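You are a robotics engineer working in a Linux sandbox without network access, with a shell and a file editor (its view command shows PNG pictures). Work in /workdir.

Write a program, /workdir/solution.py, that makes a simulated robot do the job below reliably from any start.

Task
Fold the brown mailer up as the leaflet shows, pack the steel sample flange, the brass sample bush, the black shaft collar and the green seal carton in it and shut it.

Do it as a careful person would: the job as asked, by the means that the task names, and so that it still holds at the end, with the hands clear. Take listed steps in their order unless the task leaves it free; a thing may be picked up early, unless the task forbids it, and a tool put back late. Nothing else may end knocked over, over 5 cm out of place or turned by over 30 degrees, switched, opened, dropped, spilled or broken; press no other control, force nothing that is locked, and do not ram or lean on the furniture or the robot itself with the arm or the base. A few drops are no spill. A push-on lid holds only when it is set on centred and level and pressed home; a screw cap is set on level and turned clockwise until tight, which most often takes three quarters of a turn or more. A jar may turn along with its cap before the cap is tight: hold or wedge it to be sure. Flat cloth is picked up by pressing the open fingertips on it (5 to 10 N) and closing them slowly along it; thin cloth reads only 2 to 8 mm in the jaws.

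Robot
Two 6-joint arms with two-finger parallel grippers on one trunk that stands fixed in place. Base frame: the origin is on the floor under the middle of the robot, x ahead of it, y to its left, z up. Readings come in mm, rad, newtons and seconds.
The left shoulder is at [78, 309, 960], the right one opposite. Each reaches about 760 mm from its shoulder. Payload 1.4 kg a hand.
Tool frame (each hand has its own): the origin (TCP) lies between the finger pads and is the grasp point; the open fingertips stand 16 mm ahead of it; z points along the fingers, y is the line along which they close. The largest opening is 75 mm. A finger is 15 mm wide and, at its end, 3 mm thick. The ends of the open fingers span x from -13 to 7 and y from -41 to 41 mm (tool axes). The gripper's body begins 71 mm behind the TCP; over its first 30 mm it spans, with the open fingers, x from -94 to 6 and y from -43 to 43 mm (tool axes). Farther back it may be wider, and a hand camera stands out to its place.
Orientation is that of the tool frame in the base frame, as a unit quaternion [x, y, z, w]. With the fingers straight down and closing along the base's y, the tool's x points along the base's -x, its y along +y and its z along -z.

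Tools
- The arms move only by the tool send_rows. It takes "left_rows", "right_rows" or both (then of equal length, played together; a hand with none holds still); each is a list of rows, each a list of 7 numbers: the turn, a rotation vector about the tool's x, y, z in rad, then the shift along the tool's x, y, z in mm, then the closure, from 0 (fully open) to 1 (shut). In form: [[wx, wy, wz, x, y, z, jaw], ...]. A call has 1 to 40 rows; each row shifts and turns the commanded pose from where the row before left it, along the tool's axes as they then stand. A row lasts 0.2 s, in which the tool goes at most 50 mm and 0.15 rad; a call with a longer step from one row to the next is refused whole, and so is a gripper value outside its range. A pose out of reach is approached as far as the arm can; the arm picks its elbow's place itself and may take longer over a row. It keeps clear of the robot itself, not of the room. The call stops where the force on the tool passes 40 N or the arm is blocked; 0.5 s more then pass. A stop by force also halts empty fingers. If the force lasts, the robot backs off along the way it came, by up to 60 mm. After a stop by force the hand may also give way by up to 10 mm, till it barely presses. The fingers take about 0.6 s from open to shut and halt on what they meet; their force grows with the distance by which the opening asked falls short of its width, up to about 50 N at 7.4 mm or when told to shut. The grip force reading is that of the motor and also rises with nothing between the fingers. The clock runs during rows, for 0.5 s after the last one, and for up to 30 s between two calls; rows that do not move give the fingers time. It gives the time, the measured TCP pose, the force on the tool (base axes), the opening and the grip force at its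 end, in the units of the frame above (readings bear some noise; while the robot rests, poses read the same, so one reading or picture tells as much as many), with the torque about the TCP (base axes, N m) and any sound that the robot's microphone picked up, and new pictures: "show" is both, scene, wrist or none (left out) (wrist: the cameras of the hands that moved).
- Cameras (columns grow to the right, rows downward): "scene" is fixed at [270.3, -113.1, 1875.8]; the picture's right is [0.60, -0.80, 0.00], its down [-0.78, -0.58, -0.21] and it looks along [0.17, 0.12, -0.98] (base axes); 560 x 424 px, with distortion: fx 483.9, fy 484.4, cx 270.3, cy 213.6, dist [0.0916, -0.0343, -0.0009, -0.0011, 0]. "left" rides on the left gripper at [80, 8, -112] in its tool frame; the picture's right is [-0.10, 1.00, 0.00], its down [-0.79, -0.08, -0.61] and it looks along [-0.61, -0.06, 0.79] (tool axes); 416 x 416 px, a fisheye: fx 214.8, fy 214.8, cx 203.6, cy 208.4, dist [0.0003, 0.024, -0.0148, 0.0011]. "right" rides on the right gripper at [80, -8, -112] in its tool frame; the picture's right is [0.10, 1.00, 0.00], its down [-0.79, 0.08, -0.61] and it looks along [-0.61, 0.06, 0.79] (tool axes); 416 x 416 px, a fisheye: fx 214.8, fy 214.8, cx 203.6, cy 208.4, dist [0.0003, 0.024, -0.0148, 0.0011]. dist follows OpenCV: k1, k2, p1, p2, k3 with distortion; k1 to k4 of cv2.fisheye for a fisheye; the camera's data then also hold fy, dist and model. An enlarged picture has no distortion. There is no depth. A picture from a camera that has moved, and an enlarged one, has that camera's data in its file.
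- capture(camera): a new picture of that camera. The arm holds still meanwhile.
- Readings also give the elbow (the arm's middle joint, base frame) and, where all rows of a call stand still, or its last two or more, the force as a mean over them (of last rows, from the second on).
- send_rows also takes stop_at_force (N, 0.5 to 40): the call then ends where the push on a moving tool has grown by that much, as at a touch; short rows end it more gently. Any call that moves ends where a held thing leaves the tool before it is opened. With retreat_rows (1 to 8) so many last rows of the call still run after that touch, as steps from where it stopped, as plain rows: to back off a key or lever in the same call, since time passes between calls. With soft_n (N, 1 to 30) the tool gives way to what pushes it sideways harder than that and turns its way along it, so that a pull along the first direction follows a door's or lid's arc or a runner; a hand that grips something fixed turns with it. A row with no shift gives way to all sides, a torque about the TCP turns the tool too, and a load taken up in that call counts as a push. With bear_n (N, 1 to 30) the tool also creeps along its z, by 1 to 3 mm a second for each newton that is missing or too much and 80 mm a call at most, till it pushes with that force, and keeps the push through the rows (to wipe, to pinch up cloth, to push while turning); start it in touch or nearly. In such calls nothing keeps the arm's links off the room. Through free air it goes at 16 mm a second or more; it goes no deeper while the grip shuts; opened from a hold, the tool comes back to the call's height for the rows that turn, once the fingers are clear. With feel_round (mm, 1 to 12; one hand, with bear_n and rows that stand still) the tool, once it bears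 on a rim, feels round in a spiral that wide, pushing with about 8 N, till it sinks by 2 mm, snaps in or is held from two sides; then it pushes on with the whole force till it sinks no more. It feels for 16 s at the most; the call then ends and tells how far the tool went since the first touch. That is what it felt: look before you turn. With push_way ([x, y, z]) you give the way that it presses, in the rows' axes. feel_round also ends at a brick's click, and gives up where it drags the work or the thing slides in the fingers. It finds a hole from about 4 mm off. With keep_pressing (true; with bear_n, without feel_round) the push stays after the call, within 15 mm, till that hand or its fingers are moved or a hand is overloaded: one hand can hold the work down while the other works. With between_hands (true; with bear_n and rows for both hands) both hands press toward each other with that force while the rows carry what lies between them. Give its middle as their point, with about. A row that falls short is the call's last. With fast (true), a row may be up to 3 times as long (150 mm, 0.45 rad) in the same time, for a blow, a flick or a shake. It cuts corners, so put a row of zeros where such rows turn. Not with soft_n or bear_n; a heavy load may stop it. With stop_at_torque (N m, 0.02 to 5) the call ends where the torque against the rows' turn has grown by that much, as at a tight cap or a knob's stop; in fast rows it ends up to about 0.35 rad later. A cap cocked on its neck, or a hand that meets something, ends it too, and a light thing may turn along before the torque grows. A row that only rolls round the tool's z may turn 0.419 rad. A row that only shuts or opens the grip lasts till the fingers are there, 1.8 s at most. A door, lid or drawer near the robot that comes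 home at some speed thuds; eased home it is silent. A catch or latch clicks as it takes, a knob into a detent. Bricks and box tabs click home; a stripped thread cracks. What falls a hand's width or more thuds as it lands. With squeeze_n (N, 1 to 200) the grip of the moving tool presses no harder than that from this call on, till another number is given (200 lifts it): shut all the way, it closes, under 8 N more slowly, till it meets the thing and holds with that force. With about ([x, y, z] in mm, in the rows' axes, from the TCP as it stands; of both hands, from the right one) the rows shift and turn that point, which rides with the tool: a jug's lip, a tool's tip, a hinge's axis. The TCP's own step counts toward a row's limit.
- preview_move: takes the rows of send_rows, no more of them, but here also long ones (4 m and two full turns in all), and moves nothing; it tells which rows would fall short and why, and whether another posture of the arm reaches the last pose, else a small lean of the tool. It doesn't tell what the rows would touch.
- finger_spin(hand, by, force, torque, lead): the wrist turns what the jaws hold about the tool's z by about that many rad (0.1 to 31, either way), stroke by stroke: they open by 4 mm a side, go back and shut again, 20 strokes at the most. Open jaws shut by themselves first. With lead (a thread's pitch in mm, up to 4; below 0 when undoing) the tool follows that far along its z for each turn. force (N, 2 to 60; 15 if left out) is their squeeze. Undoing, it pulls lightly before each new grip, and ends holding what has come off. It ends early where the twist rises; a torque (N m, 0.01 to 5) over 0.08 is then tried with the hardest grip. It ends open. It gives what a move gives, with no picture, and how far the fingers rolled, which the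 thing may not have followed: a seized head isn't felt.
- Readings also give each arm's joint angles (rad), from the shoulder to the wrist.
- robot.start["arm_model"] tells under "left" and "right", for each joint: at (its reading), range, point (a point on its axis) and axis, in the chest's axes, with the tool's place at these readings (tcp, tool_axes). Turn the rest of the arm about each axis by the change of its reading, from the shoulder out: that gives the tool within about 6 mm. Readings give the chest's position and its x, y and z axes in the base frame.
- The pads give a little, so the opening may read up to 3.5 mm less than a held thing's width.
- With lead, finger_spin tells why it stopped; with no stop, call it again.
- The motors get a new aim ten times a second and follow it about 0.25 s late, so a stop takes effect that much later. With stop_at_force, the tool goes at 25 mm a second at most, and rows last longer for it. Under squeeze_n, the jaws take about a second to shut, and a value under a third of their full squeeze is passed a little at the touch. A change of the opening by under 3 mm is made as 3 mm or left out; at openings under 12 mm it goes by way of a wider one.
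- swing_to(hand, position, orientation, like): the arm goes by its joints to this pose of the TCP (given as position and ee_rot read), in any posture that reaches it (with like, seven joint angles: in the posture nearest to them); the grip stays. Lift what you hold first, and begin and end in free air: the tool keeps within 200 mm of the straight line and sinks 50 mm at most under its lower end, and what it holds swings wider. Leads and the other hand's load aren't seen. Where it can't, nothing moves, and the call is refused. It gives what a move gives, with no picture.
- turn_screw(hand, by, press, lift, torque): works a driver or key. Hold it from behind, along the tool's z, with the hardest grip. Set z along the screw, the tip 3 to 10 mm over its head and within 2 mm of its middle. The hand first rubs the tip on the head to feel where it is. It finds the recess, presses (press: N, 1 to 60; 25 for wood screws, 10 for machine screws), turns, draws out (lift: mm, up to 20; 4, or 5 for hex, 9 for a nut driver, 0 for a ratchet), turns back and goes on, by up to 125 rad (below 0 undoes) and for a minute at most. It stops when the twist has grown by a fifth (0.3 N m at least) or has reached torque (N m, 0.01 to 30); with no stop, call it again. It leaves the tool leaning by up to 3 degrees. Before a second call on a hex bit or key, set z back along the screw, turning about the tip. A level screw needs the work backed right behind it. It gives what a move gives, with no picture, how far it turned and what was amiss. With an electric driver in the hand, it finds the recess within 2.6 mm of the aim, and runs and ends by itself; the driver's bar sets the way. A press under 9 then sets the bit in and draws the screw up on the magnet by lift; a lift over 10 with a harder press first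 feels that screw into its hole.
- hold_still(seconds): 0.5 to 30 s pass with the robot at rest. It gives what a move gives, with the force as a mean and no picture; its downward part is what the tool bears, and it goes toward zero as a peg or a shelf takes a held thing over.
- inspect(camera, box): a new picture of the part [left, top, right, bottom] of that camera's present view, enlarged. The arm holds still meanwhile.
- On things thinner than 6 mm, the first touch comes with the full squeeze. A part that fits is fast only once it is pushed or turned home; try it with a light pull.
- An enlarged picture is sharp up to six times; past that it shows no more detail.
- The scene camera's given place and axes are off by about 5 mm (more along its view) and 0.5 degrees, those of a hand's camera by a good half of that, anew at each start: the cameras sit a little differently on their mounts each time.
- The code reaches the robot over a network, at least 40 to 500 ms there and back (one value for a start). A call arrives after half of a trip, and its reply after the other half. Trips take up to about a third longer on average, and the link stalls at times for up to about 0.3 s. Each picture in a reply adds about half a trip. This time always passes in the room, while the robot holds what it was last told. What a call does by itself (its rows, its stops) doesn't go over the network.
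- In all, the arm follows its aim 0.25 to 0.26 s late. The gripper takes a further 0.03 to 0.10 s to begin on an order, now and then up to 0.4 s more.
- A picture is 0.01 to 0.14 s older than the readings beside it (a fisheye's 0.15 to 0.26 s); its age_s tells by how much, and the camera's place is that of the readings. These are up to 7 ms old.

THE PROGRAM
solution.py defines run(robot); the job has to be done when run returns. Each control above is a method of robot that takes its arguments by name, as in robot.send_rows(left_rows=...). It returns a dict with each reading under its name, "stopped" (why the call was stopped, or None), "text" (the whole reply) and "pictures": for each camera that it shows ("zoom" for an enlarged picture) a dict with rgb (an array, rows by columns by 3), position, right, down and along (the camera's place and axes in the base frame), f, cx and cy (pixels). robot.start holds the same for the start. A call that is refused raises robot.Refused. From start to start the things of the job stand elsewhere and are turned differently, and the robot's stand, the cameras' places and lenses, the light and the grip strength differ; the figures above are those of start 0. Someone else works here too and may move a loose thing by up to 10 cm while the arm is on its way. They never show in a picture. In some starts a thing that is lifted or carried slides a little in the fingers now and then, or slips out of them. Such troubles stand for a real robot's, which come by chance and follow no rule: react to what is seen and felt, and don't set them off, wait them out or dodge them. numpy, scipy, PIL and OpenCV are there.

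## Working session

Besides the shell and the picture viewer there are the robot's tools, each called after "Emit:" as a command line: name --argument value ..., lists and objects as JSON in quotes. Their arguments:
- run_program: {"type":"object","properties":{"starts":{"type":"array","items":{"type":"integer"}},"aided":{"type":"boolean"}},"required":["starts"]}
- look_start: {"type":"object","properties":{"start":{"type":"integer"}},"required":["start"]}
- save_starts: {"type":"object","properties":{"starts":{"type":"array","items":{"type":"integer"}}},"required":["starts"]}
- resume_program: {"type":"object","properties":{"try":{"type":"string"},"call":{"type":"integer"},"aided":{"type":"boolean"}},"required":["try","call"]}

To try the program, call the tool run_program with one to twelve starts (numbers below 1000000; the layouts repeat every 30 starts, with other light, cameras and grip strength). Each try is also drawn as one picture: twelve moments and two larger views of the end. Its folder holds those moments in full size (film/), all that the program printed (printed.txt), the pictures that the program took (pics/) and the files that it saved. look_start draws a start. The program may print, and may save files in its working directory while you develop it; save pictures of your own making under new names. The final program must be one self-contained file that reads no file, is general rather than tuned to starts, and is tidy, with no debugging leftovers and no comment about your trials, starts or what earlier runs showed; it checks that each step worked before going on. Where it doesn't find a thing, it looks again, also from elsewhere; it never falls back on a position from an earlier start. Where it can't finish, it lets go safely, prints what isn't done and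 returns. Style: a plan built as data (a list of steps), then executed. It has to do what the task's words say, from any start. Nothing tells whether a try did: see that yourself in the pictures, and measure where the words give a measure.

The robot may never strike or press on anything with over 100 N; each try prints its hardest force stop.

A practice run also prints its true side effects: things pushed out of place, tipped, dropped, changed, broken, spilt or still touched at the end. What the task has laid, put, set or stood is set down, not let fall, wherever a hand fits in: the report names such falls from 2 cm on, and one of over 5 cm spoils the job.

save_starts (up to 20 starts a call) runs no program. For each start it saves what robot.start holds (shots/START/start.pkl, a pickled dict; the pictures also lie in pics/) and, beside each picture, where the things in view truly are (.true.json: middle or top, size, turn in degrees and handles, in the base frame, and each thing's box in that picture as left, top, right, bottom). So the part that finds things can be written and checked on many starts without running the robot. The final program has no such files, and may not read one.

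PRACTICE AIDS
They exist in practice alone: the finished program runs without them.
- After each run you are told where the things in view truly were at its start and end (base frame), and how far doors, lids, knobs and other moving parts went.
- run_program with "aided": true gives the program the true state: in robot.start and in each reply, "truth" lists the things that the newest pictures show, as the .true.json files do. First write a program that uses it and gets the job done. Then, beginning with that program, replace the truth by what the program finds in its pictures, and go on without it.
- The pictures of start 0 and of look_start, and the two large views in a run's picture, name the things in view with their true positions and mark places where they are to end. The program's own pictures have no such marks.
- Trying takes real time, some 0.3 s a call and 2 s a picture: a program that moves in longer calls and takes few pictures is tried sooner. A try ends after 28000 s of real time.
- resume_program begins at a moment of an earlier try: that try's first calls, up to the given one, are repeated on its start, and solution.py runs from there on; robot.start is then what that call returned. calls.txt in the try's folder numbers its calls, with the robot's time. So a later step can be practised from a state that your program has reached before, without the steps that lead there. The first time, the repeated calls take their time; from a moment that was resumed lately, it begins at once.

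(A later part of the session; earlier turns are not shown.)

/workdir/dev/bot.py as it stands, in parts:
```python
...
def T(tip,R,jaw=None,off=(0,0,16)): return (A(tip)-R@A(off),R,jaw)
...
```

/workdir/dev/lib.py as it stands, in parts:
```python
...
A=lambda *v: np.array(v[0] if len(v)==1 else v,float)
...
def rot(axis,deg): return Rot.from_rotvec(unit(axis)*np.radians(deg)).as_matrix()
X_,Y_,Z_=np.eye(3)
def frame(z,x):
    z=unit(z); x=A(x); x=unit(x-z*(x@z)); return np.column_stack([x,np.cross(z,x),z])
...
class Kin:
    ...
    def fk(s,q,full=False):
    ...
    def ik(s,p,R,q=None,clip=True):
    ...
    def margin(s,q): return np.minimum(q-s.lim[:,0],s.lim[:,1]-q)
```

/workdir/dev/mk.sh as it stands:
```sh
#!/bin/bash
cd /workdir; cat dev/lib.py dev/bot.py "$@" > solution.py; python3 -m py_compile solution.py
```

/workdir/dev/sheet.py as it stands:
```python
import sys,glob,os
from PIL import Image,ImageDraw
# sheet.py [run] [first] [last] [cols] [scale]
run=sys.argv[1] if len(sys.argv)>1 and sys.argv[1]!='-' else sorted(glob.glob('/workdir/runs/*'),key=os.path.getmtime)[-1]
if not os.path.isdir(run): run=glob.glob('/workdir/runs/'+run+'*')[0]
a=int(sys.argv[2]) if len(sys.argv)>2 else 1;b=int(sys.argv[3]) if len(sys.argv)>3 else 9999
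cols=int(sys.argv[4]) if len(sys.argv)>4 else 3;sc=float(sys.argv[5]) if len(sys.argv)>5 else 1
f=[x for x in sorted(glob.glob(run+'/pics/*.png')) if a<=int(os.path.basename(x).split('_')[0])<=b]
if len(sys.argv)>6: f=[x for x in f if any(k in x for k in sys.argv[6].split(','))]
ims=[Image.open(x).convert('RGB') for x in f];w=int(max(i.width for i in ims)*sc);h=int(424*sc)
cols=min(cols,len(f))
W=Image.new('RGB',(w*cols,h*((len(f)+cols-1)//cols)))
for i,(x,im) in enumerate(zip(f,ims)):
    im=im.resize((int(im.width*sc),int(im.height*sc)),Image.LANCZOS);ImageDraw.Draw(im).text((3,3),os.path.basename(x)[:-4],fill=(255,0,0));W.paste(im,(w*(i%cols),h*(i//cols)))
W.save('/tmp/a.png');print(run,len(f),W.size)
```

Emit:
run_program --starts '[14,10]'

```text
start 14: the program ran to its end; ended at 51 s after 28 calls; force stops 0; side effects: none; picture: runs/010_start14/film.png
truly, at the start (base frame, mm): brown mailer middle [414.0, -15.0, 721.0], turned -84.0 degrees; steel sample flange middle [363.0, 288.0, 729.0], turned -167.0 degrees; brown mailer inside top [418.0, -15.0, 723.0], turned -84.0 degrees; brass sample bush middle [500.0, 265.0, 730.0], turned 93.0 degrees; black shaft collar middle [505.0, -233.0, 729.0], turned 64.0 degrees; green seal carton middle [566.0, -346.0, 729.0], turned -19.0 degrees; brown mailer left front ear middle [324.0, 89.0, 721.0], turned to -0.0 degrees (shut 90.0, open 0.0); brown mailer left outer wall middle [402.0, 107.0, 721.0], turned to -0.0 degrees (shut 90.0, open 0.0); brown mailer left wall top middle [398.0, 139.0, 721.0], turned to -0.0 degrees (shut 90.0, open 0.0); brown mailer left inner wall middle [395.0, 170.0, 721.0], turned to -0.0 degrees (shut 90.0, open 0.0); brown mailer front wall middle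 [334.0, -23.0, 721.0], turned to 0.0 degrees (shut 90.0, open 0.0); brown mailer left back ear middle [481.0, 105.0, 721.0], turned to 0.0 degrees (shut 90.0, open 0.0); brown mailer back wall middle [494.0, -7.0, 721.0], turned to -0.0 degrees (shut 90.0, open 0.0); brown mailer right front ear middle [347.0, -135.0, 721.0], turned to -0.0 degrees (shut 90.0, open 0.0); brown mailer left lid wing middle [563.0, 104.0, 721.0], turned to 0.0 degrees (shut 90.0, open 0.0); brown mailer right outer wall middle [427.0, -137.0, 721.0], turned to -0.0 degrees (shut 90.0, open 0.0)
truly, at the end (base frame, mm): brown mailer middle [414.0, -15.0, 721.0], turned -84.0 degrees; steel sample flange middle [363.0, 288.0, 729.0], turned -167.0 degrees; brown mailer inside top [418.0, -15.0, 723.0], turned -84.0 degrees; brass sample bush middle [500.0, 265.0, 730.0], turned 93.0 degrees; black shaft collar middle [505.0, -233.0, 729.0], turned 64.0 degrees; green seal carton middle [566.0, -346.0, 729.0], turned -19.0 degrees; brown mailer right inner wall middle [433.0, -200.0, 721.0], turned to -0.0 degrees (shut 90.0, open 0.0); brown mailer left inner wall middle [395.0, 170.0, 721.0], turned to -0.0 degrees (shut 90.0, open 0.0); brown mailer right wall top middle [430.0, -169.0, 721.0], turned to -0.0 degrees (shut 90.0, open 0.0); brown mailer right front ear middle [347.0, -135.0, 721.0], turned to -0.0 degrees (shut 90.0, open 0.0); brown mailer left wall top middle [398.0, 139.0, 721.0], turned to -0.0 degrees (shut 90.0, open 0.0); brown mailer right outer wall middle [427.0, -137.0, 721.0], turned to -0.0 degrees (shut 90.0, open 0.0); brown mailer left outer wall middle [402.0, 107.0, 721.0], turned to -0.0 degrees (shut 90.0, open 0.0); brown mailer right back ear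 middle [504.0, -119.0, 721.0], turned to 0.0 degrees (shut 90.0, open 0.0); brown mailer left front ear middle [324.0, 89.0, 721.0], turned to -0.0 degrees (shut 90.0, open 0.0); brown mailer left back ear middle [481.0, 105.0, 721.0], turned to 0.0 degrees (shut 90.0, open 0.0)
truly, parts that move: brown mailer left front ear turns from 90 (shut) to 0 (open) degrees: -0 at the start, -0 to -0 on the way, -0 at the end; brown mailer left outer wall turns from 90 (shut) to 0 (open) degrees: -0 at the start, -0 to -0 on the way, -0 at the end; brown mailer left wall top turns from 90 (shut) to 0 (open) degrees: -0 at the start, -0 to -0 on the way, -0 at the end; brown mailer left inner wall turns from 90 (shut) to 0 (open) degrees: -0 at the start, -0 to -0 on the way, -0 at the end; brown mailer front wall turns from 90 (shut) to 0 (open) degrees: 0 at the start, 0 to 0 on the way, 0 at the end; brown mailer left back ear turns from 90 (shut) to 0 (open) degrees: 0 at the start, 0 to 0 on the way, 0 at the end; brown mailer back wall turns from 90 (shut) to 0 (open) degrees: -0 at the start, -0 to -0 on the way, -0 at the end; brown mailer right front ear turns from 90 (shut) to 0 (open) degrees: -0 at the start, -0 to -0 on the way, -0 at the end
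   !! left hand out of reach, approached as far as the arm can: row 5 (row 5: joint 6 at its end (1 is at the shoulder); short by 2.0 mm and 0.105 rad) / right hand out of reach, approached as far as the arm can: row 5 (row 5: joint 6 at its end (1 is at the shoulde

start 10: the program ran to its end; ended at 47 s after 28 calls; force stops 0; side effects: none; picture: runs/010_start10/film.png
truly, at the start (base frame, mm): brown mailer middle [469.0, 59.0, 721.0], turned -101.0 degrees; steel sample flange middle [404.0, 313.0, 729.0], turned -100.0 degrees; brown mailer inside top [473.0, 59.0, 723.0], turned -101.0 degrees; brass sample bush middle [690.0, 257.0, 730.0], turned 161.0 degrees; black shaft collar middle [426.0, -301.0, 729.0], turned -56.0 degrees; green seal carton middle [494.0, -210.0, 729.0], turned 33.0 degrees; brown mailer left front ear middle [413.0, 185.0, 721.0], turned to -0.0 degrees (shut 90.0, open 0.0); brown mailer right front ear middle [370.0, -36.0, 721.0], turned to -0.0 degrees (shut 90.0, open 0.0); brown mailer right inner wall middle [433.0, -123.0, 721.0], turned to -0.0 degrees (shut 90.0, open 0.0); brown mailer right wall top middle [439.0, -93.0, 721.0], turned to -0.0 degrees (shut 90.0, open 0.0); brown mailer right outer wall middle [445.0, -61.0, 721.0], turned to -0.0 degrees (shut 90.0, open 0.0); brown mailer front wall middle [390.0, 75.0, 721.0], turned to 0.0 degrees (shut 90.0, open 0.0); brown mailer left outer wall middle [493.0, 180.0, 721.0], turned to -0.0 degrees (shut 90.0, open 0.0); brown mailer left wall top middle [499.0, 211.0, 721.0], turned to -0.0 degrees (shut 90.0, open 0.0); brown mailer left inner wall middle [505.0, 242.0, 721.0], turned to -0.0 degrees (shut 90.0, open 0.0); brown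 mailer right back ear middle [525.0, -66.0, 721.0], turned to 0.0 degrees (shut 90.0, open 0.0)
truly, at the end (base frame, mm): brown mailer middle [469.0, 59.0, 721.0], turned -101.0 degrees; steel sample flange middle [404.0, 313.0, 729.0], turned -100.0 degrees; brown mailer inside top [473.0, 59.0, 723.0], turned -101.0 degrees; brass sample bush middle [690.0, 257.0, 730.0], turned 161.0 degrees; black shaft collar middle [426.0, -301.0, 729.0], turned -56.0 degrees; green seal carton middle [494.0, -210.0, 729.0], turned 33.0 degrees; brown mailer left inner wall middle [505.0, 242.0, 721.0], turned to -0.0 degrees (shut 90.0, open 0.0); brown mailer left front ear middle [413.0, 185.0, 721.0], turned to -0.0 degrees (shut 90.0, open 0.0); brown mailer left wall top middle [499.0, 211.0, 721.0], turned to -0.0 degrees (shut 90.0, open 0.0); brown mailer left outer wall middle [493.0, 180.0, 721.0], turned to -0.0 degrees (shut 90.0, open 0.0); brown mailer right inner wall middle [433.0, -123.0, 721.0], turned to -0.0 degrees (shut 90.0, open 0.0); brown mailer left back ear middle [568.0, 154.0, 721.0], turned to 0.0 degrees (shut 90.0, open 0.0); brown mailer right wall top middle [439.0, -93.0, 721.0], turned to -0.0 degrees (shut 90.0, open 0.0); brown mailer front wall middle [390.0, 75.0, 721.0], turned to 0.0 degrees (shut 90.0, open 0.0); brown mailer right outer wall middle [445.0, -61.0, 721.0], turned to -0.0 degrees (shut 90.0, open 0.0); brown mailer right front ear middle [370.0, -36.0, 721.0], turned to -0.0 degrees (shut 90.0, open 0.0)
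truly, parts that move: brown mailer left front ear turns from 90 (shut) to 0 (open) degrees: -0 at the start, -0 to -0 on the way, -0 at the end; brown mailer right front ear turns from 90 (shut) to 0 (open) degrees: -0 at the start, -0 to -0 on the way, -0 at the end; brown mailer right inner wall turns from 90 (shut) to 0 (open) degrees: -0 at the start, -0 to -0 on the way, -0 at the end; brown mailer right wall top turns from 90 (shut) to 0 (open) degrees: -0 at the start, -0 to -0 on the way, -0 at the end; brown mailer right outer wall turns from 90 (shut) to 0 (open) degrees: -0 at the start, -0 to -0 on the way, -0 at the end; brown mailer front wall turns from 90 (shut) to 0 (open) degrees: 0 at the start, 0 to 0 on the way, 0 at the end; brown mailer left outer wall turns from 90 (shut) to 0 (open) degrees: -0 at the start, -0 to -0 on the way, -0 at the end; brown mailer left wall top turns from 90 (shut) to 0 (open) degrees: -0 at the start, -0 to -0 on the way, -0 at the end
   !! left hand out of reach, approached as far as the arm can: row 5 (row 5: joint 6 at its end (1 is at the shoulder); short by 1.0 mm and 0.105 rad) / right hand out of reach, approached as far as the arm can: row 5 (row 5: joint 6 at its end (1 is at the shoulde
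```

```bash
cd /workdir; ls -l --time-style=full-iso runs/01[01]*/{solution.py,log.pkl} | cut -c30-
```

```text
7 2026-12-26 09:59:26.490377557 +0000 runs/010_start10/log.pkl
3 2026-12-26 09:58:17.101909206 +0000 runs/010_start10/solution.py
3 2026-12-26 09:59:33.711269937 +0000 runs/010_start14/log.pkl
3 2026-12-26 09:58:20.539099216 +0000 runs/010_start14/solution.py
```

```bash
cd /workdir; cat > dev/stiff.py <<'EOF'
import pickle,sys,glob
sys.path.insert(0,'dev')
from lib import *
np.set_printoptions(precision=2)
for s in (14,10):
  st=pickle.load(open(f'shots/{s}/start.pkl','rb'))
  K={h:Kin(st['arm_model'][h],A(st['chest position'])) for h in('left','right')}
  L=pickle.load(open(f'runs/010_start{s}/log.pkl','rb'))
  for H in K:
    D=[];prev=None
    for h,c,r in L:
        if h!=H: continue
        k=K[h];q=A(r[h+'_joint angles'])[k.k];qc,e=k.ik(*c,q)
        p,R,J,_=k.fk(q,True);J=J.copy();J[:3]/=1000
        tau=J.T@np.r_[r[h+'_ft_force'],r[h+'_moment']]
        D.append(np.r_[q-qc,tau,q-(q if prev is None else prev),r[h+'_ft_force']]);prev=q
        if s==14 and h=='right': print('dq',np.round((q-qc)*1000).astype(int),'mv',np.round(D[-1][12:18]*1000).astype(int),'tau',tau,'F',r[h+'_ft_force'])
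    D=np.array(D);C=D[7:15];Fr=D[15:]
    print(s,H,'kp',np.array([np.polyfit(C[:,i],C[:,6+i],1)[0] for i in range(6)]))
    print('   dead',np.array([np.linalg.lstsq(np.c_[-np.sign(Fr[:,12+i]),np.ones(len(Fr))],Fr[:,i],rcond=None)[0]*1000 for i in range(6)]).T.round(0).tolist())
EOF
python3 dev/stiff.py
```

```text
14 left kp [63.01 69.27 28.2  19.75 14.64  7.97]
   dead [[2.0, 19.0, 17.0, 17.0, 12.0, 5.0], [-49.0, -149.0, 246.0, -17.0, 30.0, 173.0]]
dq [ -7 -10  15   2   5  -9] mv [0 0 0 0 0 0] tau [-0.07  0.82  1.93  1.32  0.13 -0.11] F [-4.9, -2.6, -0.1]
dq [  5  22 -18  20  11   7] mv [-201 -128  353 -438 -487 -111] tau [-0.14 -0.07 -0.52 -0.33  0.13  0.02] F [1.7, 0.4, -0.4]
dq [-3 19 -8 14 -9  7] mv [  466  -130   195  -167   730 -1227] tau [ 0.2   0.2  -0.46 -0.37 -0.2  -0.  ] F [1.5, 1.5, -1.4]
dq [  4  -6  10 -12   5   5] mv [ -462    31   -50   115 -1007  -344] tau [ 0.47  0.25  1.11  0.68 -0.13  0.14] F [-3.4, -0.1, 0.6]
dq [   0  -65  104 -170  -49   17] mv [  -9  120 -210  412  -23 -768] tau [-0.02  0.11  0.45  0.29  0.02  0.03] F [-1.3, -0.7, 0.2]
dq [ 59  12 -59 102 166 225] mv [  210  -319   582 -1060   647  1955] tau [ 0.01 -0.04 -0.69 -0.36 -0.   -0.02] F [2.1, 1.0, -0.8]
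dq [ -53 -155  272  -50   29  172] mv [-756  340 -585  999  164  -30] tau [ 0.08  0.29  1.17  0.81 -0.12  0.02] F [-3.2, 1.5, 0.8]
dq [ -55 -151  274  -49   29  172] mv [  -2  124   35 -152    0    0] tau [-0.23 -0.44 -0.17  0.13  0.12 -0.04] F [-0.2, -0.7, 1.6]
dq [ -57 -187  274  -13   29  170] mv [ -2  14   0 -14   0  -2] tau [ 0.39 -3.24 -1.48  0.46 -0.14  0.06] F [1.0, 1.0, 10.5]
dq [ -57 -234  274   35   28  170] mv [ 0  5 -5  2 -1  0] tau [ 0.   -7.54 -2.57  1.73  0.17  0.01] F [-1.3, 0.6, 26.1]
dq [ -68 -225  291   88   28  159] mv [   2   65 -107  120    0    2] tau [ 0.3  -5.95 -1.03  2.45  0.01 -0.01] F [-2.9, 2.0, 22.4]
dq [ -44 -223  233   23   28  184] mv [  -3 -105  180 -195    0   -2] tau [ 0.97 -7.97 -4.16  0.54 -0.25  0.05] F [3.4, 1.9, 25.1]
dq [ -69 -220  243   51   73  154] mv [ 35  40 -72  73  45  30] tau [-0.45 -6.65 -1.89  1.84  0.57 -0.1 ] F [-2.7, -0.5, 23.9]
dq [ -45 -241  295   36  -28  180] mv [ -67   11  -19   24 -101  -65] tau [ 1.49 -6.44 -1.8   1.85 -0.77  0.22] F [-0.4, 5.2, 23.1]
dq [ -62 -176  253   11    7  163] mv [28 -5  2  0 35 28] tau [ 0.33 -4.05 -2.16  0.33 -0.15  0.02] F [2.0, 0.3, 12.3]
dq [ -57 -127  261  -36   21  167] mv [   5 -121  -25  156   14    4] tau [ 0.19  0.44  0.21 -0.12 -0.15 -0.01] F [0.1, 0.5, -1.6]
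dq [ -47 -109  224    1    5  177] mv [  98    0 -178  248  108   64] tau [-0.28  0.51  0.33 -0.1   0.05 -0.05] F [-0.6, -0.8, -1.7]
dq [ -42 -129  225  -12   41  187] mv [ -82  -96  110  -69 -148 -167] tau [-0.14 -0.15 -0.78 -0.6   0.08 -0.01] F [2.2, -1.2, -0.5]
dq [ -55 -178  270  -40   44  165] mv [-84   0  21 -34 -53  89] tau [-0.08 -0.22 -0.48 -0.26  0.06 -0.03] F [1.1, -0.8, 0.3]
dq [ -57 -144  245  -18    9  189] mv [ 84  67 -96 108 136 -30] tau [ 0.04  0.11  0.19  0.09 -0.08  0.04] F [-0.4, 0.4, -0.2]
dq [ -32 -122  199   53   24  201] mv [ -26 -119  199 -115   86  -14] tau [ 0.05  0.19 -0.6  -0.63 -0.04 -0.04] F [2.3, -1.0, -1.7]
dq [ -75 -213  376 -114   40  155] mv [ -61  232 -386  143 -215  -52] tau [ 0.38  0.12  0.18  0.09 -0.16  0.06] F [0.0, 1.2, -0.2]
dq [ -43 -150  228   11   49  168] mv [  -5 -283  397 -269   63   91] tau [ 0.13  0.04 -0.51 -0.44 -0.09 -0.02] F [1.9, -0.5, -0.8]
dq [ -62 -177  286  -43   29  163] mv [  15  116 -149  138    9   96] tau [-0.06  0.45  1.42  0.94  0.05 -0.02] F [-4.0, 1.5, 0.1]
dq [ -52 -133  232   -4    7  170] mv [ 142   92 -145  132  108   64] tau [-0.3   0.43  1.2   0.81  0.07 -0.06] F [-3.7, 0.2, 0.0]
dq [ -46 -137  220    7   73  180] mv [-117 -171  198 -228  -82 -138] tau [ 0.21 -0.17 -0.95 -0.75 -0.08  0.02] F [3.0, -0.6, -0.6]
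dq [ -49 -133  211   16   19  173] mv [104 110 -40  61 115 117] tau [ 0.1  -0.1   0.11  0.17  0.01 -0.03] F [-0.5, 0.4, 0.6]
dq [ -57 -156  282  -52   17  175] mv [ -40  138 -154  134 -126  -52] tau [ 0.11  0.51  1.34  0.92 -0.05  0.02] F [-3.6, 1.6, 0.3]
14 right kp [50.76 73.36 33.36 19.02 12.85  6.49]
   dead [[2.0, 13.0, 18.0, 17.0, 11.0, 6.0], [-52.0, -146.0, 246.0, -14.0, 32.0, 175.0]]
10 left kp [55.93 68.84 29.92 22.32 15.03  7.63]
   dead [[3.0, 11.0, 16.0, 17.0, 12.0, 5.0], [-51.0, -145.0, 241.0, -13.0, 32.0, 175.0]]
10 right kp [63.31 74.04 33.06 20.09 14.93  7.95]
   dead [[3.0, 17.0, 17.0, 17.0, 13.0, 6.0], [-54.0, -147.0, 247.0, -15.0, 32.0, 175.0]]
```

```bash
cd /workdir; cat > dev/stiff.py <<'EOF'
import pickle,sys,glob
sys.path.insert(0,'dev')
from lib import *
from scipy.optimize import least_squares
np.set_printoptions(precision=1)
for s in (14,10):
  st=pickle.load(open(f'shots/{s}/start.pkl','rb'))
  K={h:Kin(st['arm_model'][h],A(st['chest position'])) for h in('left','right')}
  L=pickle.load(open(f'runs/010_start{s}/log.pkl','rb'))
  for H in K:
    k=K[H];D=[];prev=None
    for h,c,r in L:
        if h!=H: continue
        q=A(r[h+'_joint angles'])[k.k];p,R,J,_=k.fk(q,True);J=J.copy();J[:3]/=1000
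        pm,Rm=A(r[h+'_position']),Rot.from_quat(r[h+'_ee_rot']).as_matrix()
        D.append((c,q,J,J.T@np.r_[r[h+'_ft_force'],r[h+'_moment']],q-(q if prev is None else prev),pm,Rm));prev=q
    D=D[7:]
    def dqs(x):
        G=Rot.from_rotvec(x[:3]).as_matrix();out=[]
        for c,q,J,tau,mv,pm,Rm in D:
            pc=G@(c[0]-[400,0,750])+[400,0,750]+x[3:6];Rc=G@c[1]
            out.append(np.linalg.solve(J,np.r_[(pm-pc)/1000,Rot.from_matrix(Rm@Rc.T).as_rotvec()]))
        return np.array(out)
    tau=np.array([d[3] for d in D]);mv=np.array([d[4] for d in D]);sg=np.tanh(mv/.01)
    def res(x): return ((dqs(x)-tau/x[6:12]+sg*x[12:18]/1000)*1000).ravel()
    f=least_squares(res,np.r_[np.zeros(6),80,80,80,20,15,15,np.ones(6)*10],loss='soft_l1',f_scale=3)
    print(s,H,'kp',f.x[6:12],'dead',f.x[12:],'rms',res(f.x).reshape(-1,6).std(0))
    if s==14 and H=='right':
        for a,b,c in zip(dqs(f.x),mv,tau): print((a*1000).round(),(b*1000).round(),c.round(2).tolist())
EOF
python3 dev/stiff.py
```

```text
14 left kp [ 7.9e+01  8.4e+01  6.1e+01 -3.4e+08  1.3e+01  1.3e+01] dead [ 2.9 19.2  1.3 10.   7.4  4.6] rms [ 3.5  5.2  6.3 56.3  8.5  3.9]
14 right kp [102.   93.2  60.4  14.4  12.8  13.9] dead [ 4.3 14.7 -2.2 27.6  7.6  6.1] rms [ 3.8  5.   9.8 26.7  9.1  4. ]
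[ 3. -8. -6. -7. -5.  2.] [  -2.  124.   35. -152.    0.    0.] [-0.23, -0.44, -0.17, 0.13, 0.12, -0.04]
[  3. -44. -19.  43.  -5.   3.] [ -2.  14.   0. -14.   0.  -2.] [0.39, -3.24, -1.48, 0.46, -0.14, 0.06]
[  4. -88. -37. 107.  -7.   4.] [ 0.  5. -5.  2. -1.  0.] [0.0, -7.54, -2.57, 1.73, 0.17, 0.01]
[  1. -76. -34. 170.  -4.  -2.] [   2.   65. -107.  120.    0.    2.] [0.3, -5.95, -1.03, 2.45, 0.01, -0.01]
[ 11. -75. -67.  83.  -6.  10.] [  -3. -105.  180. -195.    0.   -2.] [0.97, -7.97, -4.16, 0.54, -0.25, 0.05]
[-17. -86. -42. 106.  44. -22.] [ 35.  40. -72.  73.  45.  30.] [-0.45, -6.65, -1.89, 1.84, 0.57, -0.1]
[ 26. -85. -37. 117. -67.  23.] [ -67.   11.  -19.   24. -101.  -65.] [1.49, -6.44, -1.8, 1.85, -0.77, 0.22]
[ -3. -33. -39.  65. -28.  -6.] [28. -5.  2.  0. 35. 28.] [0.33, -4.05, -2.16, 0.33, -0.15, 0.02]
[ -4.  17.  11. -23. -13.  -8.] [   5. -121.  -25.  156.   14.    4.] [0.19, 0.44, 0.21, -0.12, -0.15, -0.01]
[ -2.   4.  24. -30.  -8.  -7.] [  98.    0. -178.  248.  108.   64.] [-0.28, 0.51, 0.33, -0.1, 0.05, -0.05]
[ 3. 13. -1. -9. 11.  3.] [ -82.  -96.  110.  -69. -148. -167.] [-0.14, -0.15, -0.78, -0.6, 0.08, -0.01]
[  4. -10.  -2.  -9.  11.  -7.] [-84.   0.  21. -34. -53.  89.] [-0.08, -0.22, -0.48, -0.26, 0.06, -0.03]
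[ -6.  -6.   6. -21.  -4.   8.] [ 84.  67. -96. 108. 136. -30.] [0.04, 0.11, 0.19, 0.09, -0.08, 0.04]
[  6.  21. -12.   5.  -9.  11.] [ -26. -119.  199. -115.   86.  -14.] [0.05, 0.19, -0.6, -0.63, -0.04, -0.04]
[  1. -24.  24. -25.  11.   2.] [ -61.  232. -386.  143. -215.  -52.] [0.38, 0.12, 0.18, 0.09, -0.16, 0.06]
[  6.  16.  -8.  -3. -13.  -6.] [  -5. -283.  397. -269.   63.   91.] [0.13, 0.04, -0.51, -0.44, -0.09, -0.02]
[ -2. -16.  21. -26.  -7.  -7.] [  15.  116. -149.  138.    9.   96.] [-0.06, 0.45, 1.42, 0.94, 0.05, -0.02]
[ -3. -11.  12. -18.  -6. -11.] [ 142.   92. -145.  132.  108.   64.] [-0.3, 0.43, 1.2, 0.81, 0.07, -0.06]
[ 2. 16. -5. -7. 10.  8.] [-117. -171.  198. -228.  -82. -138.] [0.21, -0.17, -0.95, -0.75, -0.08, 0.02]
[ -4. -12.   4. -15.  -6. -11.] [104. 110. -40.  61. 115. 117.] [0.1, -0.1, 0.11, 0.17, 0.01, -0.03]
[  3. -11.   1. -12.   8.   4.] [ -40.  138. -154.  134. -126.  -52.] [0.11, 0.51, 1.34, 0.92, -0.05, 0.02]
10 left kp [93.9 88.9 58.6 14.9 13.3 15.6] dead [ 4.2 17.1 -3.6 38.3  9.6  4.9] rms [ 1.9  5.8  5.1 27.1  6.5  3.4]
10 right kp [95.  93.3 54.2 12.2 13.3 20.6] dead [ 4.7 15.4 -3.3 41.5 10.4  6.4] rms [ 2.6  4.3  8.1 25.9  9.6  2.6]
```

```bash
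cd /workdir
cat > dev/bot.py <<'EOF'
import pickle
def pose_of(r,h): return A(r[h+'_position']),Rot.from_quat(r[h+'_ee_rot']).as_matrix()
def project(p,P):
    P=A(P)-p['position'];d=P@p['along'];x=P@p['right']/d;y=P@p['down']/d
    if p.get('model')=='radial':
        k1,k2,p1,p2,k3=p['dist'];r2=np.minimum(x*x+y*y,2);g=1+k1*r2+k2*r2*r2
        x,y=x*g+2*p1*x*y+p2*(r2+2*x*x),y*g+p1*(r2+2*y*y)+2*p2*x*y
    elif p.get('model')=='fisheye':
        x=P@p['right'];y=P@p['down'];r=np.hypot(x,y)+1e-9;t=np.arctan2(r,d);k=p['dist']
        g=t*(1+k[0]*t**2+k[1]*t**4+k[2]*t**6+k[3]*t**8)/r;x,y=x*g,y*g
    return np.stack([x*p['f']+p['cx'],y*p.get('fy',p['f'])+p['cy']],-1)
def sind(a): return np.sin(np.radians(a))
def cosd(a): return np.cos(np.radians(a))
KP=A(80,80,80,10,10,10)
TIP=A(0,0,16)
class W:
    """tip point (off, tool axes) at p, tool turned R, pushing with F"""
    def __init__(s,p=None,R=None,jaw=None,F=(0,0,0),off=TIP,step=None):
        s.p=None if p is None else A(p);s.R=R;s.jaw=jaw;s.F=A(F);s.off=A(off);s.step=step
class Arm:
    def __init__(s,h,r):
        s.h=h;s.kin=Kin(r['arm_model'][h],A(r['chest position']))
        s.dead=A([5,12,10,14,9,9],[5,19,15,11,9,8])/1000
        s.jaw=round(1-r[h+'_opening']/75,2);s.read(r);s.sync()
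    def read(s,r):
        s.p,s.R=pose_of(r,s.h);s.q=A(r[s.h+'_joint angles'])[s.kin.k];s.F=A(r[s.h+'_ft_force']);s.opening=r[s.h+'_opening']
    def sync(s,cmd=None):
        s.cmd=cmd or (s.p,s.R);s.aim=W(s.p+s.R@TIP,s.R,s.jaw);s.qd=s.kin.ik(s.p,s.R,s.q)[0];s.way=np.zeros(6)
    def tip(s,off=None): return s.p+s.R@(s.aim.off if off is None else A(off))
    def command(s,q,w):
        p,R,J,_=s.kin.fk(q,True)
        tau=J[:3].T@w.F/1000+J[3:].T@np.cross(R@w.off,w.F)/1000
        qc=q+tau/KP+np.where(s.way>0,s.dead[0],0)-np.where(s.way<0,s.dead[1],0)
        return s.kin.fk(np.clip(qc,s.kin.lim[:,0]+.02,s.kin.lim[:,1]-.02))
class Bot:
    def __init__(s,robot):
        s.robot=robot;s.r=robot.start;s.log=[];s.M=None
        s.arm={h:Arm(h,s.r) for h in('left','right')};s.L=s.arm['left'];s.R=s.arm['right']
        s.scene=robot.start['pictures'].get('scene') or robot.capture(camera='scene')['pictures']['scene']
    def go(s,step=30,turn=.11,hold=0,quiet=True,**kw):
        paths={h:kw.pop(h) for h in('left','right') if h in kw}
        paths={h:(w if isinstance(w,list) else [w]) for h,w in paths.items()}
        cmds={h:[] for h in paths}
        for i in range(max(len(w) for w in paths.values())):
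            n=1;seg={}
            for h,ws in paths.items():
                a=s.arm[h];w=ws[min(i,len(ws)-1)];o=a.aim
                p0=o.p+o.R@(w.off-o.off)
                w=W(p0 if w.p is None else w.p,o.R if w.R is None else w.R,o.jaw if w.jaw is None else w.jaw,w.F,w.off,w.step)
                rv=Rot.from_matrix(w.R@o.R.T).as_rotvec();seg[h]=(p0,o,w,rv)
                n=max(n,np.linalg.norm(w.p-p0)/(w.step or step),np.linalg.norm(rv)/turn,np.linalg.norm(w.F-o.F)/4)
            n=int(np.ceil(n))
            for h,(p0,o,w,rv) in seg.items():
                a=s.arm[h]
                for t in np.arange(1,n+1)/n:
                    x=W(p0+t*(w.p-p0),Rot.from_rotvec(rv*t).as_matrix()@o.R,o.jaw+t*(w.jaw-o.jaw),o.F+t*(w.F-o.F),w.off)
                    q,e=a.kin.ik(x.p-x.R@x.off,x.R,a.qd)
                    if e>1: print('   UNREACHABLE',h,x.p,'%.0f'%e,a.kin.margin(q).round(2).tolist())
                    d=q-a.qd;a.way=np.where(np.abs(d)>3e-4,np.sign(d),a.way);a.qd=q
                    cmds[h].append((*a.command(q,x),x.jaw))
                a.aim=w
        s.send(cmds,hold,**kw)
        if not quiet:
            for h in paths: s.tell(h)
        return s.r
    def send(s,cmds,hold=0,**kw):
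        rows={h:[] for h in cmds}
        for i in range(len(next(iter(cmds.values())))):
            n=1
            for h,c in cmds.items():
                a=s.arm[h];n=max(n,np.linalg.norm(c[i][0]-a.cmd[0])/49,Rot.from_matrix(a.cmd[1].T@c[i][1]).magnitude()/.148)
            n=int(np.ceil(n))
            for h,c in cmds.items():
                a=s.arm[h];p,R=a.cmd;w=Rot.from_matrix(R.T@c[i][1]).as_rotvec()/n;d=(c[i][0]-p)/n
                for k in range(n):
                    rows[h].append([*map(float,w),*map(float,R.T@d),float(np.clip(c[i][2],0,1))]);R=R@Rot.from_rotvec(w).as_matrix()
                a.cmd=c[i][:2];a.jaw=c[i][2]
        for h in rows: rows[h]+=[[0]*6+[rows[h][-1][6]]]*hold
        for i in range(0,len(rows[h]),40):
            s.r=s.robot.send_rows(**{h+'_rows':rows[h][i:i+40] for h in rows},**kw)
            ex=[l for l in s.r['text'].split('\n') if not l.startswith(('time','left_','right_','chest','left joints','right joints','stops so far'))]
            if ex: print('   !!',' / '.join(ex)[:300])
            if s.r['stopped']: break
        for a in s.arm.values(): a.read(s.r)
        for h in rows:
            a=s.arm[h]
            s.log.append((h,a.cmd,a.qd,a.way,a.aim.F,{k:v for k,v in s.r.items() if k!='pictures'}))
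            if s.r['stopped'] or ex: a.sync()
        pickle.dump(s.log,open('log.pkl','wb'))
    def tell(s,h):
        a=s.arm[h];f=(lambda v:v@s.M.R) if s.M else (lambda v:v)
        print('t%.0f'%s.r['time'],h[0],'tip',s.M.inv(a.tip()) if s.M else a.tip(),'err',f(a.tip()-a.aim.p),'%.1fdeg'%np.degrees(Rot.from_matrix(a.R@a.aim.R.T).magnitude()),'F',f(a.F),'op',a.opening,s.angles())
    def zoom(s,P,rad):
        c=project(s.scene,P);w=rad*s.scene['f']/np.linalg.norm(A(P)-s.scene['position'])
        b=[int(max(0,c[0]-w*4/3)),int(max(0,c[1]-w)),int(min(560,c[0]+w*4/3)),int(min(424,c[1]+w))]
        r=s.robot.inspect(camera='scene',box=b);s.r['truth']=r.get('truth');return r['pictures']['zoom']
    def shot(s,h):
        r=s.robot.capture(camera=h);s.r['truth']=r.get('truth');return r['pictures'][h]
    def angles(s):
        t=s.r.get('truth') or []
        return ' '.join(''.join(w[0] for w in x['name'][13:].split())+'=%.0f'%x['now'] for x in t if 'now' in x and abs(x['now'])>.9)+' '+''.join('@%.0f,%.0f,%.0f'%(*x['centre'][:2],x['yaw'])+(' tilt%s'%x['tilt'] if x['tilt'] else '') for x in t if x['name']=='brown mailer')
class MF:
    def __init__(s,c,yaw,z=720):
        s.o=A(c[0],c[1],z);s.R=rot(Z_,yaw)
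    def P(s,*p): return s.o+s.R@A(*p)
    def V(s,*p): return s.R@A(*p)
    def inv(s,p): return (A(p)-s.o)@s.R
def true_mf(truth):
    m=[x for x in truth if x['name']=='brown mailer'][0];return MF(m['centre'],m['yaw'])
def finger(R,side,jaw):
    """offset of the inner tip corner of the finger lying toward world direction side"""
    return A(0,np.sign(R[:,1]@side)*37.5*(1-jaw),16)
EOF
cat > dev/t4.py <<'EOF'
def run(robot):
    b=Bot(robot);M=b.M=true_mf(robot.start['truth'])
    print(robot.preview_move(left_rows=[[0,0,0,0,0,0,0]]))
    Rl=frame(M.V(sind(30),0,-cosd(30)),M.V(-1,0,0))
    al=25;U=30;j=.7
    Rr=frame(M.V(0,sind(al),-cosd(al)),M.V(1,0,0));off=finger(Rr,M.V(0,-1,0),j)
    b.go(left=[W(M.P(U,40,120),Rl,1),W(M.P(U,40,15))],right=[W(M.P(U,-114,120),Rr,j,off=off),W(M.P(U,-114,15),off=off)],quiet=False)
    b.go(left=[W(M.P(U,40,3)),W(M.P(U,40,3),F=(0,0,-20))],right=[W(M.P(U,-114,0),off=off),W(M.P(U,-114,0),F=(0,0,-3),off=off)],step=8,quiet=False)
    b.shot('right')
    b.go(right=W(M.P(U,-109,0),F=M.V(0,8,-2),off=off),quiet=False)
    for th in (10,25,40):
        b.go(right=W(M.P(U,-51.5-58*cosd(th),58*sind(th)),F=M.V(0,8*cosd(th),-8*sind(th)+1.5),off=off),step=5,quiet=False)
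    b.shot('right')
    b.go(right=W(M.P(U,-125,40),off=off),step=10);b.shot('right');b.tell('right')
    Rr=frame(M.V(0,sind(45),-cosd(45)),M.V(1,0,0))
    b.go(right=W(M.P(U,-125,10),Rr,1),step=10,quiet=False)
    for th in (60,90,110,130):
        b.go(right=[W(M.P(U,-51.5-45*cosd(a),45*sind(a)+2)) for a in range(10,th+1,10)],step=10,quiet=False)
        b.go(right=W(M.P(U,-115,35)),step=15,quiet=False)
    b.shot('right')
    b.r=robot.hold_still(seconds=5);b.tell('right')
EOF
dev/mk.sh dev/t4.py
```

```text
(no output)
```

Emit:
run_program --starts '[14]' --aided true

```text
start 14: the program ran to its end; ended at 45 s after 22 calls; force stops 0; side effects: sample box is still touched; picture: runs/011_start14/film.png
truly, at the start (base frame, mm): brown mailer middle [414.0, -15.0, 721.0], turned -84.0 degrees; steel sample flange middle [363.0, 288.0, 729.0], turned -167.0 degrees; brown mailer inside top [418.0, -15.0, 723.0], turned -84.0 degrees; brass sample bush middle [500.0, 265.0, 730.0], turned 93.0 degrees; black shaft collar middle [505.0, -233.0, 729.0], turned 64.0 degrees; green seal carton middle [566.0, -346.0, 729.0], turned -19.0 degrees; brown mailer left front ear middle [324.0, 89.0, 721.0], turned to -0.0 degrees (shut 90.0, open 0.0); brown mailer left outer wall middle [402.0, 107.0, 721.0], turned to -0.0 degrees (shut 90.0, open 0.0); brown mailer left wall top middle [398.0, 139.0, 721.0], turned to -0.0 degrees (shut 90.0, open 0.0); brown mailer left inner wall middle [395.0, 170.0, 721.0], turned to -0.0 degrees (shut 90.0, open 0.0); brown mailer front wall middle [334.0, -23.0, 721.0], turned to 0.0 degrees (shut 90.0, open 0.0); brown mailer left back ear middle [481.0, 105.0, 721.0], turned to 0.0 degrees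 (shut 90.0, open 0.0); brown mailer back wall middle [494.0, -7.0, 721.0], turned to -0.0 degrees (shut 90.0, open 0.0); brown mailer right front ear middle [347.0, -135.0, 721.0], turned to -0.0 degrees (shut 90.0, open 0.0); brown mailer left lid wing middle [563.0, 104.0, 721.0], turned to 0.0 degrees (shut 90.0, open 0.0); brown mailer right outer wall middle [427.0, -137.0, 721.0], turned to -0.0 degrees (shut 90.0, open 0.0)
truly, at the end (base frame, mm): brown mailer middle [414.0, -15.0, 721.0], turned -84.0 degrees; steel sample flange middle [363.0, 288.0, 729.0], turned -167.0 degrees; brown mailer inside top [418.0, -15.0, 723.0], turned -84.0 degrees; brass sample bush middle [500.0, 265.0, 730.0], turned 93.0 degrees; black shaft collar middle [505.0, -233.0, 729.0], turned 64.0 degrees; green seal carton middle [566.0, -346.0, 729.0], turned -19.0 degrees; brown mailer back wall middle [495.0, -7.0, 721.0], turned to 0.0 degrees (shut 90.0, open 0.0); brown mailer front wall middle [335.0, -23.0, 722.0], turned to -0.0 degrees (shut 90.0, open 0.0); brown mailer right front ear middle [347.0, -135.0, 722.0], turned to 0.0 degrees (shut 90.0, open 0.0); brown mailer right back ear middle [504.0, -119.0, 722.0], turned to 0.0 degrees (shut 90.0, open 0.0); brown mailer right outer wall middle [427.0, -137.0, 722.0], turned to 0.0 degrees (shut 90.0, open 0.0); brown mailer lid middle [573.0, 1.0, 722.0], turned to -0.0 degrees (shut 90.0, open 0.0); brown mailer right wall top middle [430.0, -169.0, 722.0], turned to -0.0 degrees (shut 90.0, open 0.0); brown mailer left back ear middle [482.0, 105.0, 722.0], turned to 0.0 degrees (shut 90.0, open 0.0); brown mailer right lid wing middle [584.0, -101.0, 721.0], turned to 0.0 degrees (shut 90.0, open 0.0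); brown mailer left outer wall middle [402.0, 107.0, 722.0], turned to 0.0 degrees (shut 90.0, open 0.0)
truly, parts that move: brown mailer left front ear turns from 90 (shut) to 0 (open) degrees: -0 at the start, -0 to -0 on the way, -0 at the end; brown mailer left outer wall turns from 90 (shut) to 0 (open) degrees: -0 at the start, -0 to -0 on the way, 0 at the end; brown mailer left wall top turns from 90 (shut) to 0 (open) degrees: -0 at the start, -0 to -0 on the way, -0 at the end; brown mailer left inner wall turns from 90 (shut) to 0 (open) degrees: -0 at the start, -0 to -0 on the way, -0 at the end; brown mailer front wall turns from 90 (shut) to 0 (open) degrees: 0 at the start, 0 to 0 on the way, -0 at the end; brown mailer left back ear turns from 90 (shut) to 0 (open) degrees: 0 at the start, 0 to 0 on the way, 0 at the end; brown mailer back wall turns from 90 (shut) to 0 (open) degrees: -0 at the start, -0 to -0 on the way, 0 at the end; brown mailer right front ear turns from 90 (shut) to 0 (open) degrees: -0 at the start, -0 to -0 on the way, 0 at the end
 -0.0, 'shut_open': [90.0, 0.0]}, {'name': 'brown mailer left lid wing', 'centre': [563.0, 104.0, 721.0], 'handles': [[571.0, 125.0, 721.0]], 'moves': 'turns', 'axis': [0.99, 0.1, 0.0], 'pivot': [563.0, 83.0, 721.0], 'now': 0.0, 'shut_open': [90.0, 0.0]}, {'name': 'brown mailer right outer wall', 'centre': [427.0, -137.0, 721.0], 'moves': 'turns', 'axis': [-0.99, -0.1, 0.0], 'pivot': [424.0, -108.0, 721.0], 'now': -0.0, 'shut_open': [90.0, 0.0]}], 'pictures': {}}
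t5 l tip [27.8 39.1 18.6] err [-2.2 -0.9  3.6] 0.2deg F [-1.3 -0.5  1.8] op 0.0  @414,-15,-84
t5 r tip [  29.9 -116.8   15.4] err [-0.1 -2.8  0.4] 0.1deg F [ 0.6 -1.2  0.6] op 22.4  @414,-15,-84
t7 l tip [21.4 35.9  0.1] err [-8.6 -4.1 -2.9] 1.5deg F [-1.3 -0.8 22.2] op 0.0  @414,-15,-84
t7 r tip [  31.7 -116.5    0.7] err [ 1.7 -2.5  0.7] 0.5deg F [ 1.2 -1.9  4.9] op 22.4  @414,-15,-84
t9 r tip [ 16.  -75.   16.5] err [-14.   34.   16.5] 7.2deg F [ 0.2 -0.3  0.1] op 22.4  @414,-15,-84
t10 r tip [ 11.9 -66.1  34.5] err [-18.1  42.5  24.4] 9.7deg F [ 0.4 -0.4 -1.3] op 22.4  @414,-15,-84
t12 r tip [ 16.  -68.6  41.9] err [-14.   35.4  17.4] 8.3deg F [ 0.4 -0.6 -2.3] op 22.4  @414,-15,-84
t14 r tip [ 20.  -72.5  45.2] err [-10.   23.4   7.9] 5.8deg F [-0.2 -0.8 -1.3] op 22.4  @414,-15,-84
t16 r tip [  33.4 -125.9   41.7] err [ 3.4 -0.9  1.7] 1.0deg F [-1.2  1.6 -1.1] op 22.4  @414,-15,-84
   !! right hand out of reach, approached as far as the arm can: row 3 (row 3: the arm would meet the robot's body; short by 7.0 mm and 0.052 rad)
t17 r tip [  30.2 -123.3   22.7] err [0. 0. 0.] 0.0deg F [0.1 0.1 0.5] op 5.0  @414,-15,-84
t20 r tip [ 31.7 -74.3  40.2] err [ 1.7 -0.3 -0.8] 0.5deg F [-0.  -0.4 -1. ] op 0.0  @414,-15,-84
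t21 r tip [  33.2 -115.6   32.4] err [ 3.2 -0.6 -2.6] 0.4deg F [-0.4  0.1 -1.9] op 0.0  @414,-15,-84
t25 r tip [ 32.8 -51.8  46. ] err [ 2.8 -0.3 -1. ] 0.5deg F [ 1.3 -1.3  1.1] op 0.0  @414,-15,-84
t26 r tip [  33.7 -116.7   33.5] err [ 3.7 -1.7 -1.5] 0.4deg F [-1.5  0.9 -0.9] op 0.0  @414,-15,-84
t30 r tip [ 33.4 -35.6  42.3] err [ 3.4  0.5 -2. ] 0.6deg F [ 0.9 -1.   0.6] op 0.0  @414,-15,-84
t32 r tip [  35.9 -116.7   33.3] err [ 5.9 -1.7 -1.7] 0.7deg F [0.6 0.5 0.2] op 0.0  @414,-15,-84
t36 r tip [ 32.3 -22.2  36. ] err [ 2.3  0.4 -0.4] 0.6deg F [ 1.1 -1.4  0.1] op 0.0  @414,-15,-84
t38 r tip [  34.9 -117.2   32.9] err [ 4.9 -2.2 -2.1] 0.4deg F [-1.8  0.7 -1. ] op 0.0  @414,-15,-84
t44 r tip [  34.9 -117.2   32.9] err [ 4.9 -2.2 -2.1] 0.4deg F [-1.8  0.7 -1. ] op 0.0  @414,-15,-84
```

```bash
cd /workdir; python3 dev/sheet.py - 1 99 4 0.8; head -c 500 $(ls -dt runs/*|head -1)/printed.txt
```

```text
/workdir/runs/011_start14 4 (1328, 339)
{'stopped': None, 'text': 'every row is in reach', 'every row is in reach': '', 'truth': [{'name': 'brown mailer', 'centre': [414.0, -15.0, 721.0], 'size': [186.0, 103.0, 3.0], 'yaw': -84.0, 'tilt': 0, 'foot_top_z': [720.0, 723.0]}, {'name': 'steel sample flange', 'centre': [363.0, 288.0, 729.0], 'size': [48.0, 48.0, 19.0], 'yaw': -167.0, 'tilt': 0, 'foot_top_z': [720.0, 739.0]}, {'name': 'brown mailer inside', 'top': [418.0, -15.0, 723.0], 'size': [142.0, 76.0], 'yaw': -84.0}, {'name': 'brass s
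```

View /tmp/a.png

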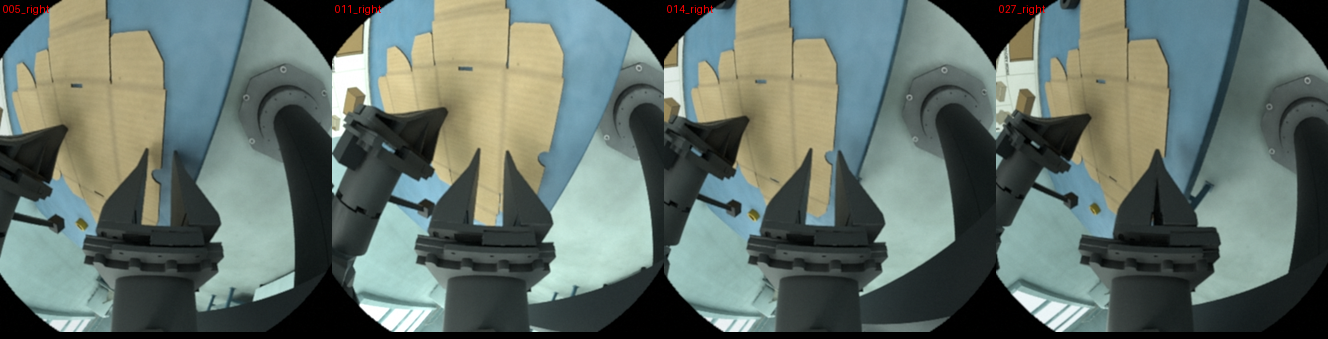

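```bash
cd /workdir; cat > dev/t4.py <<'EOF'
def run(robot):
    b=Bot(robot);M=b.M=true_mf(robot.start['truth'])
    Rl=frame(M.V(sind(30),0,-cosd(30)),M.V(-1,0,0))
    al=17;U=30;j=.5
    Rr=frame(M.V(0,sind(al),-cosd(al)),M.V(1,0,0));off=finger(Rr,M.V(0,-1,0),j)
    b.go(left=[W(M.P(U,40,120),Rl,1),W(M.P(U,40,15))],right=[W(M.P(U,-116,120),Rr,j,off=off),W(M.P(U,-116,15),off=off)])
    b.go(left=[W(M.P(U,40,3)),W(M.P(U,40,3),F=(0,0,-20))],right=[W(M.P(U,-116,0),off=off),W(M.P(U,-116,0),F=(0,0,-2.5),off=off)],step=8,quiet=False)
    b.go(right=W(M.P(U,-95,0),F=M.V(0,2.5,-2.5),off=off),step=6,quiet=False)
    p=M.inv(b.R.tip());b.shot('right')
    b.go(right=W(M.P(*p),F=M.V(0,8,-2),off=off),step=3,quiet=False)
    for th in (10,25,40,65):
        b.go(right=W(M.P(U,p[1]+58-58*cosd(th),p[2]+58*sind(th)),F=M.V(0,7*cosd(th)+1.5*sind(th),-7*sind(th)+1.5*cosd(th)),off=off),step=5,quiet=False)
    b.shot('right')
    b.go(right=[W(M.P(U,-100,50),off=off),W(M.P(U,-120,45),off=off)],step=10);b.shot('right');b.tell('right')
    Rr=frame(M.V(-.3,sind(30),-cosd(30)),M.V(1,0,0))
    b.go(right=W(M.P(U,-115,25),Rr,1),step=10,quiet=False)
    for th in (90,110,130):
        b.go(right=[W(M.P(U,-51.5-45*cosd(a),45*sind(a)+2)) for a in range(30,th+1,10)],step=10,quiet=False)
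        b.go(right=W(M.P(U,-100,35)),step=15,quiet=False)
    b.shot('right')
    b.r=robot.hold_still(seconds=5);b.tell('right')
EOF
dev/mk.sh dev/t4.py
```

```text
(no output)
```

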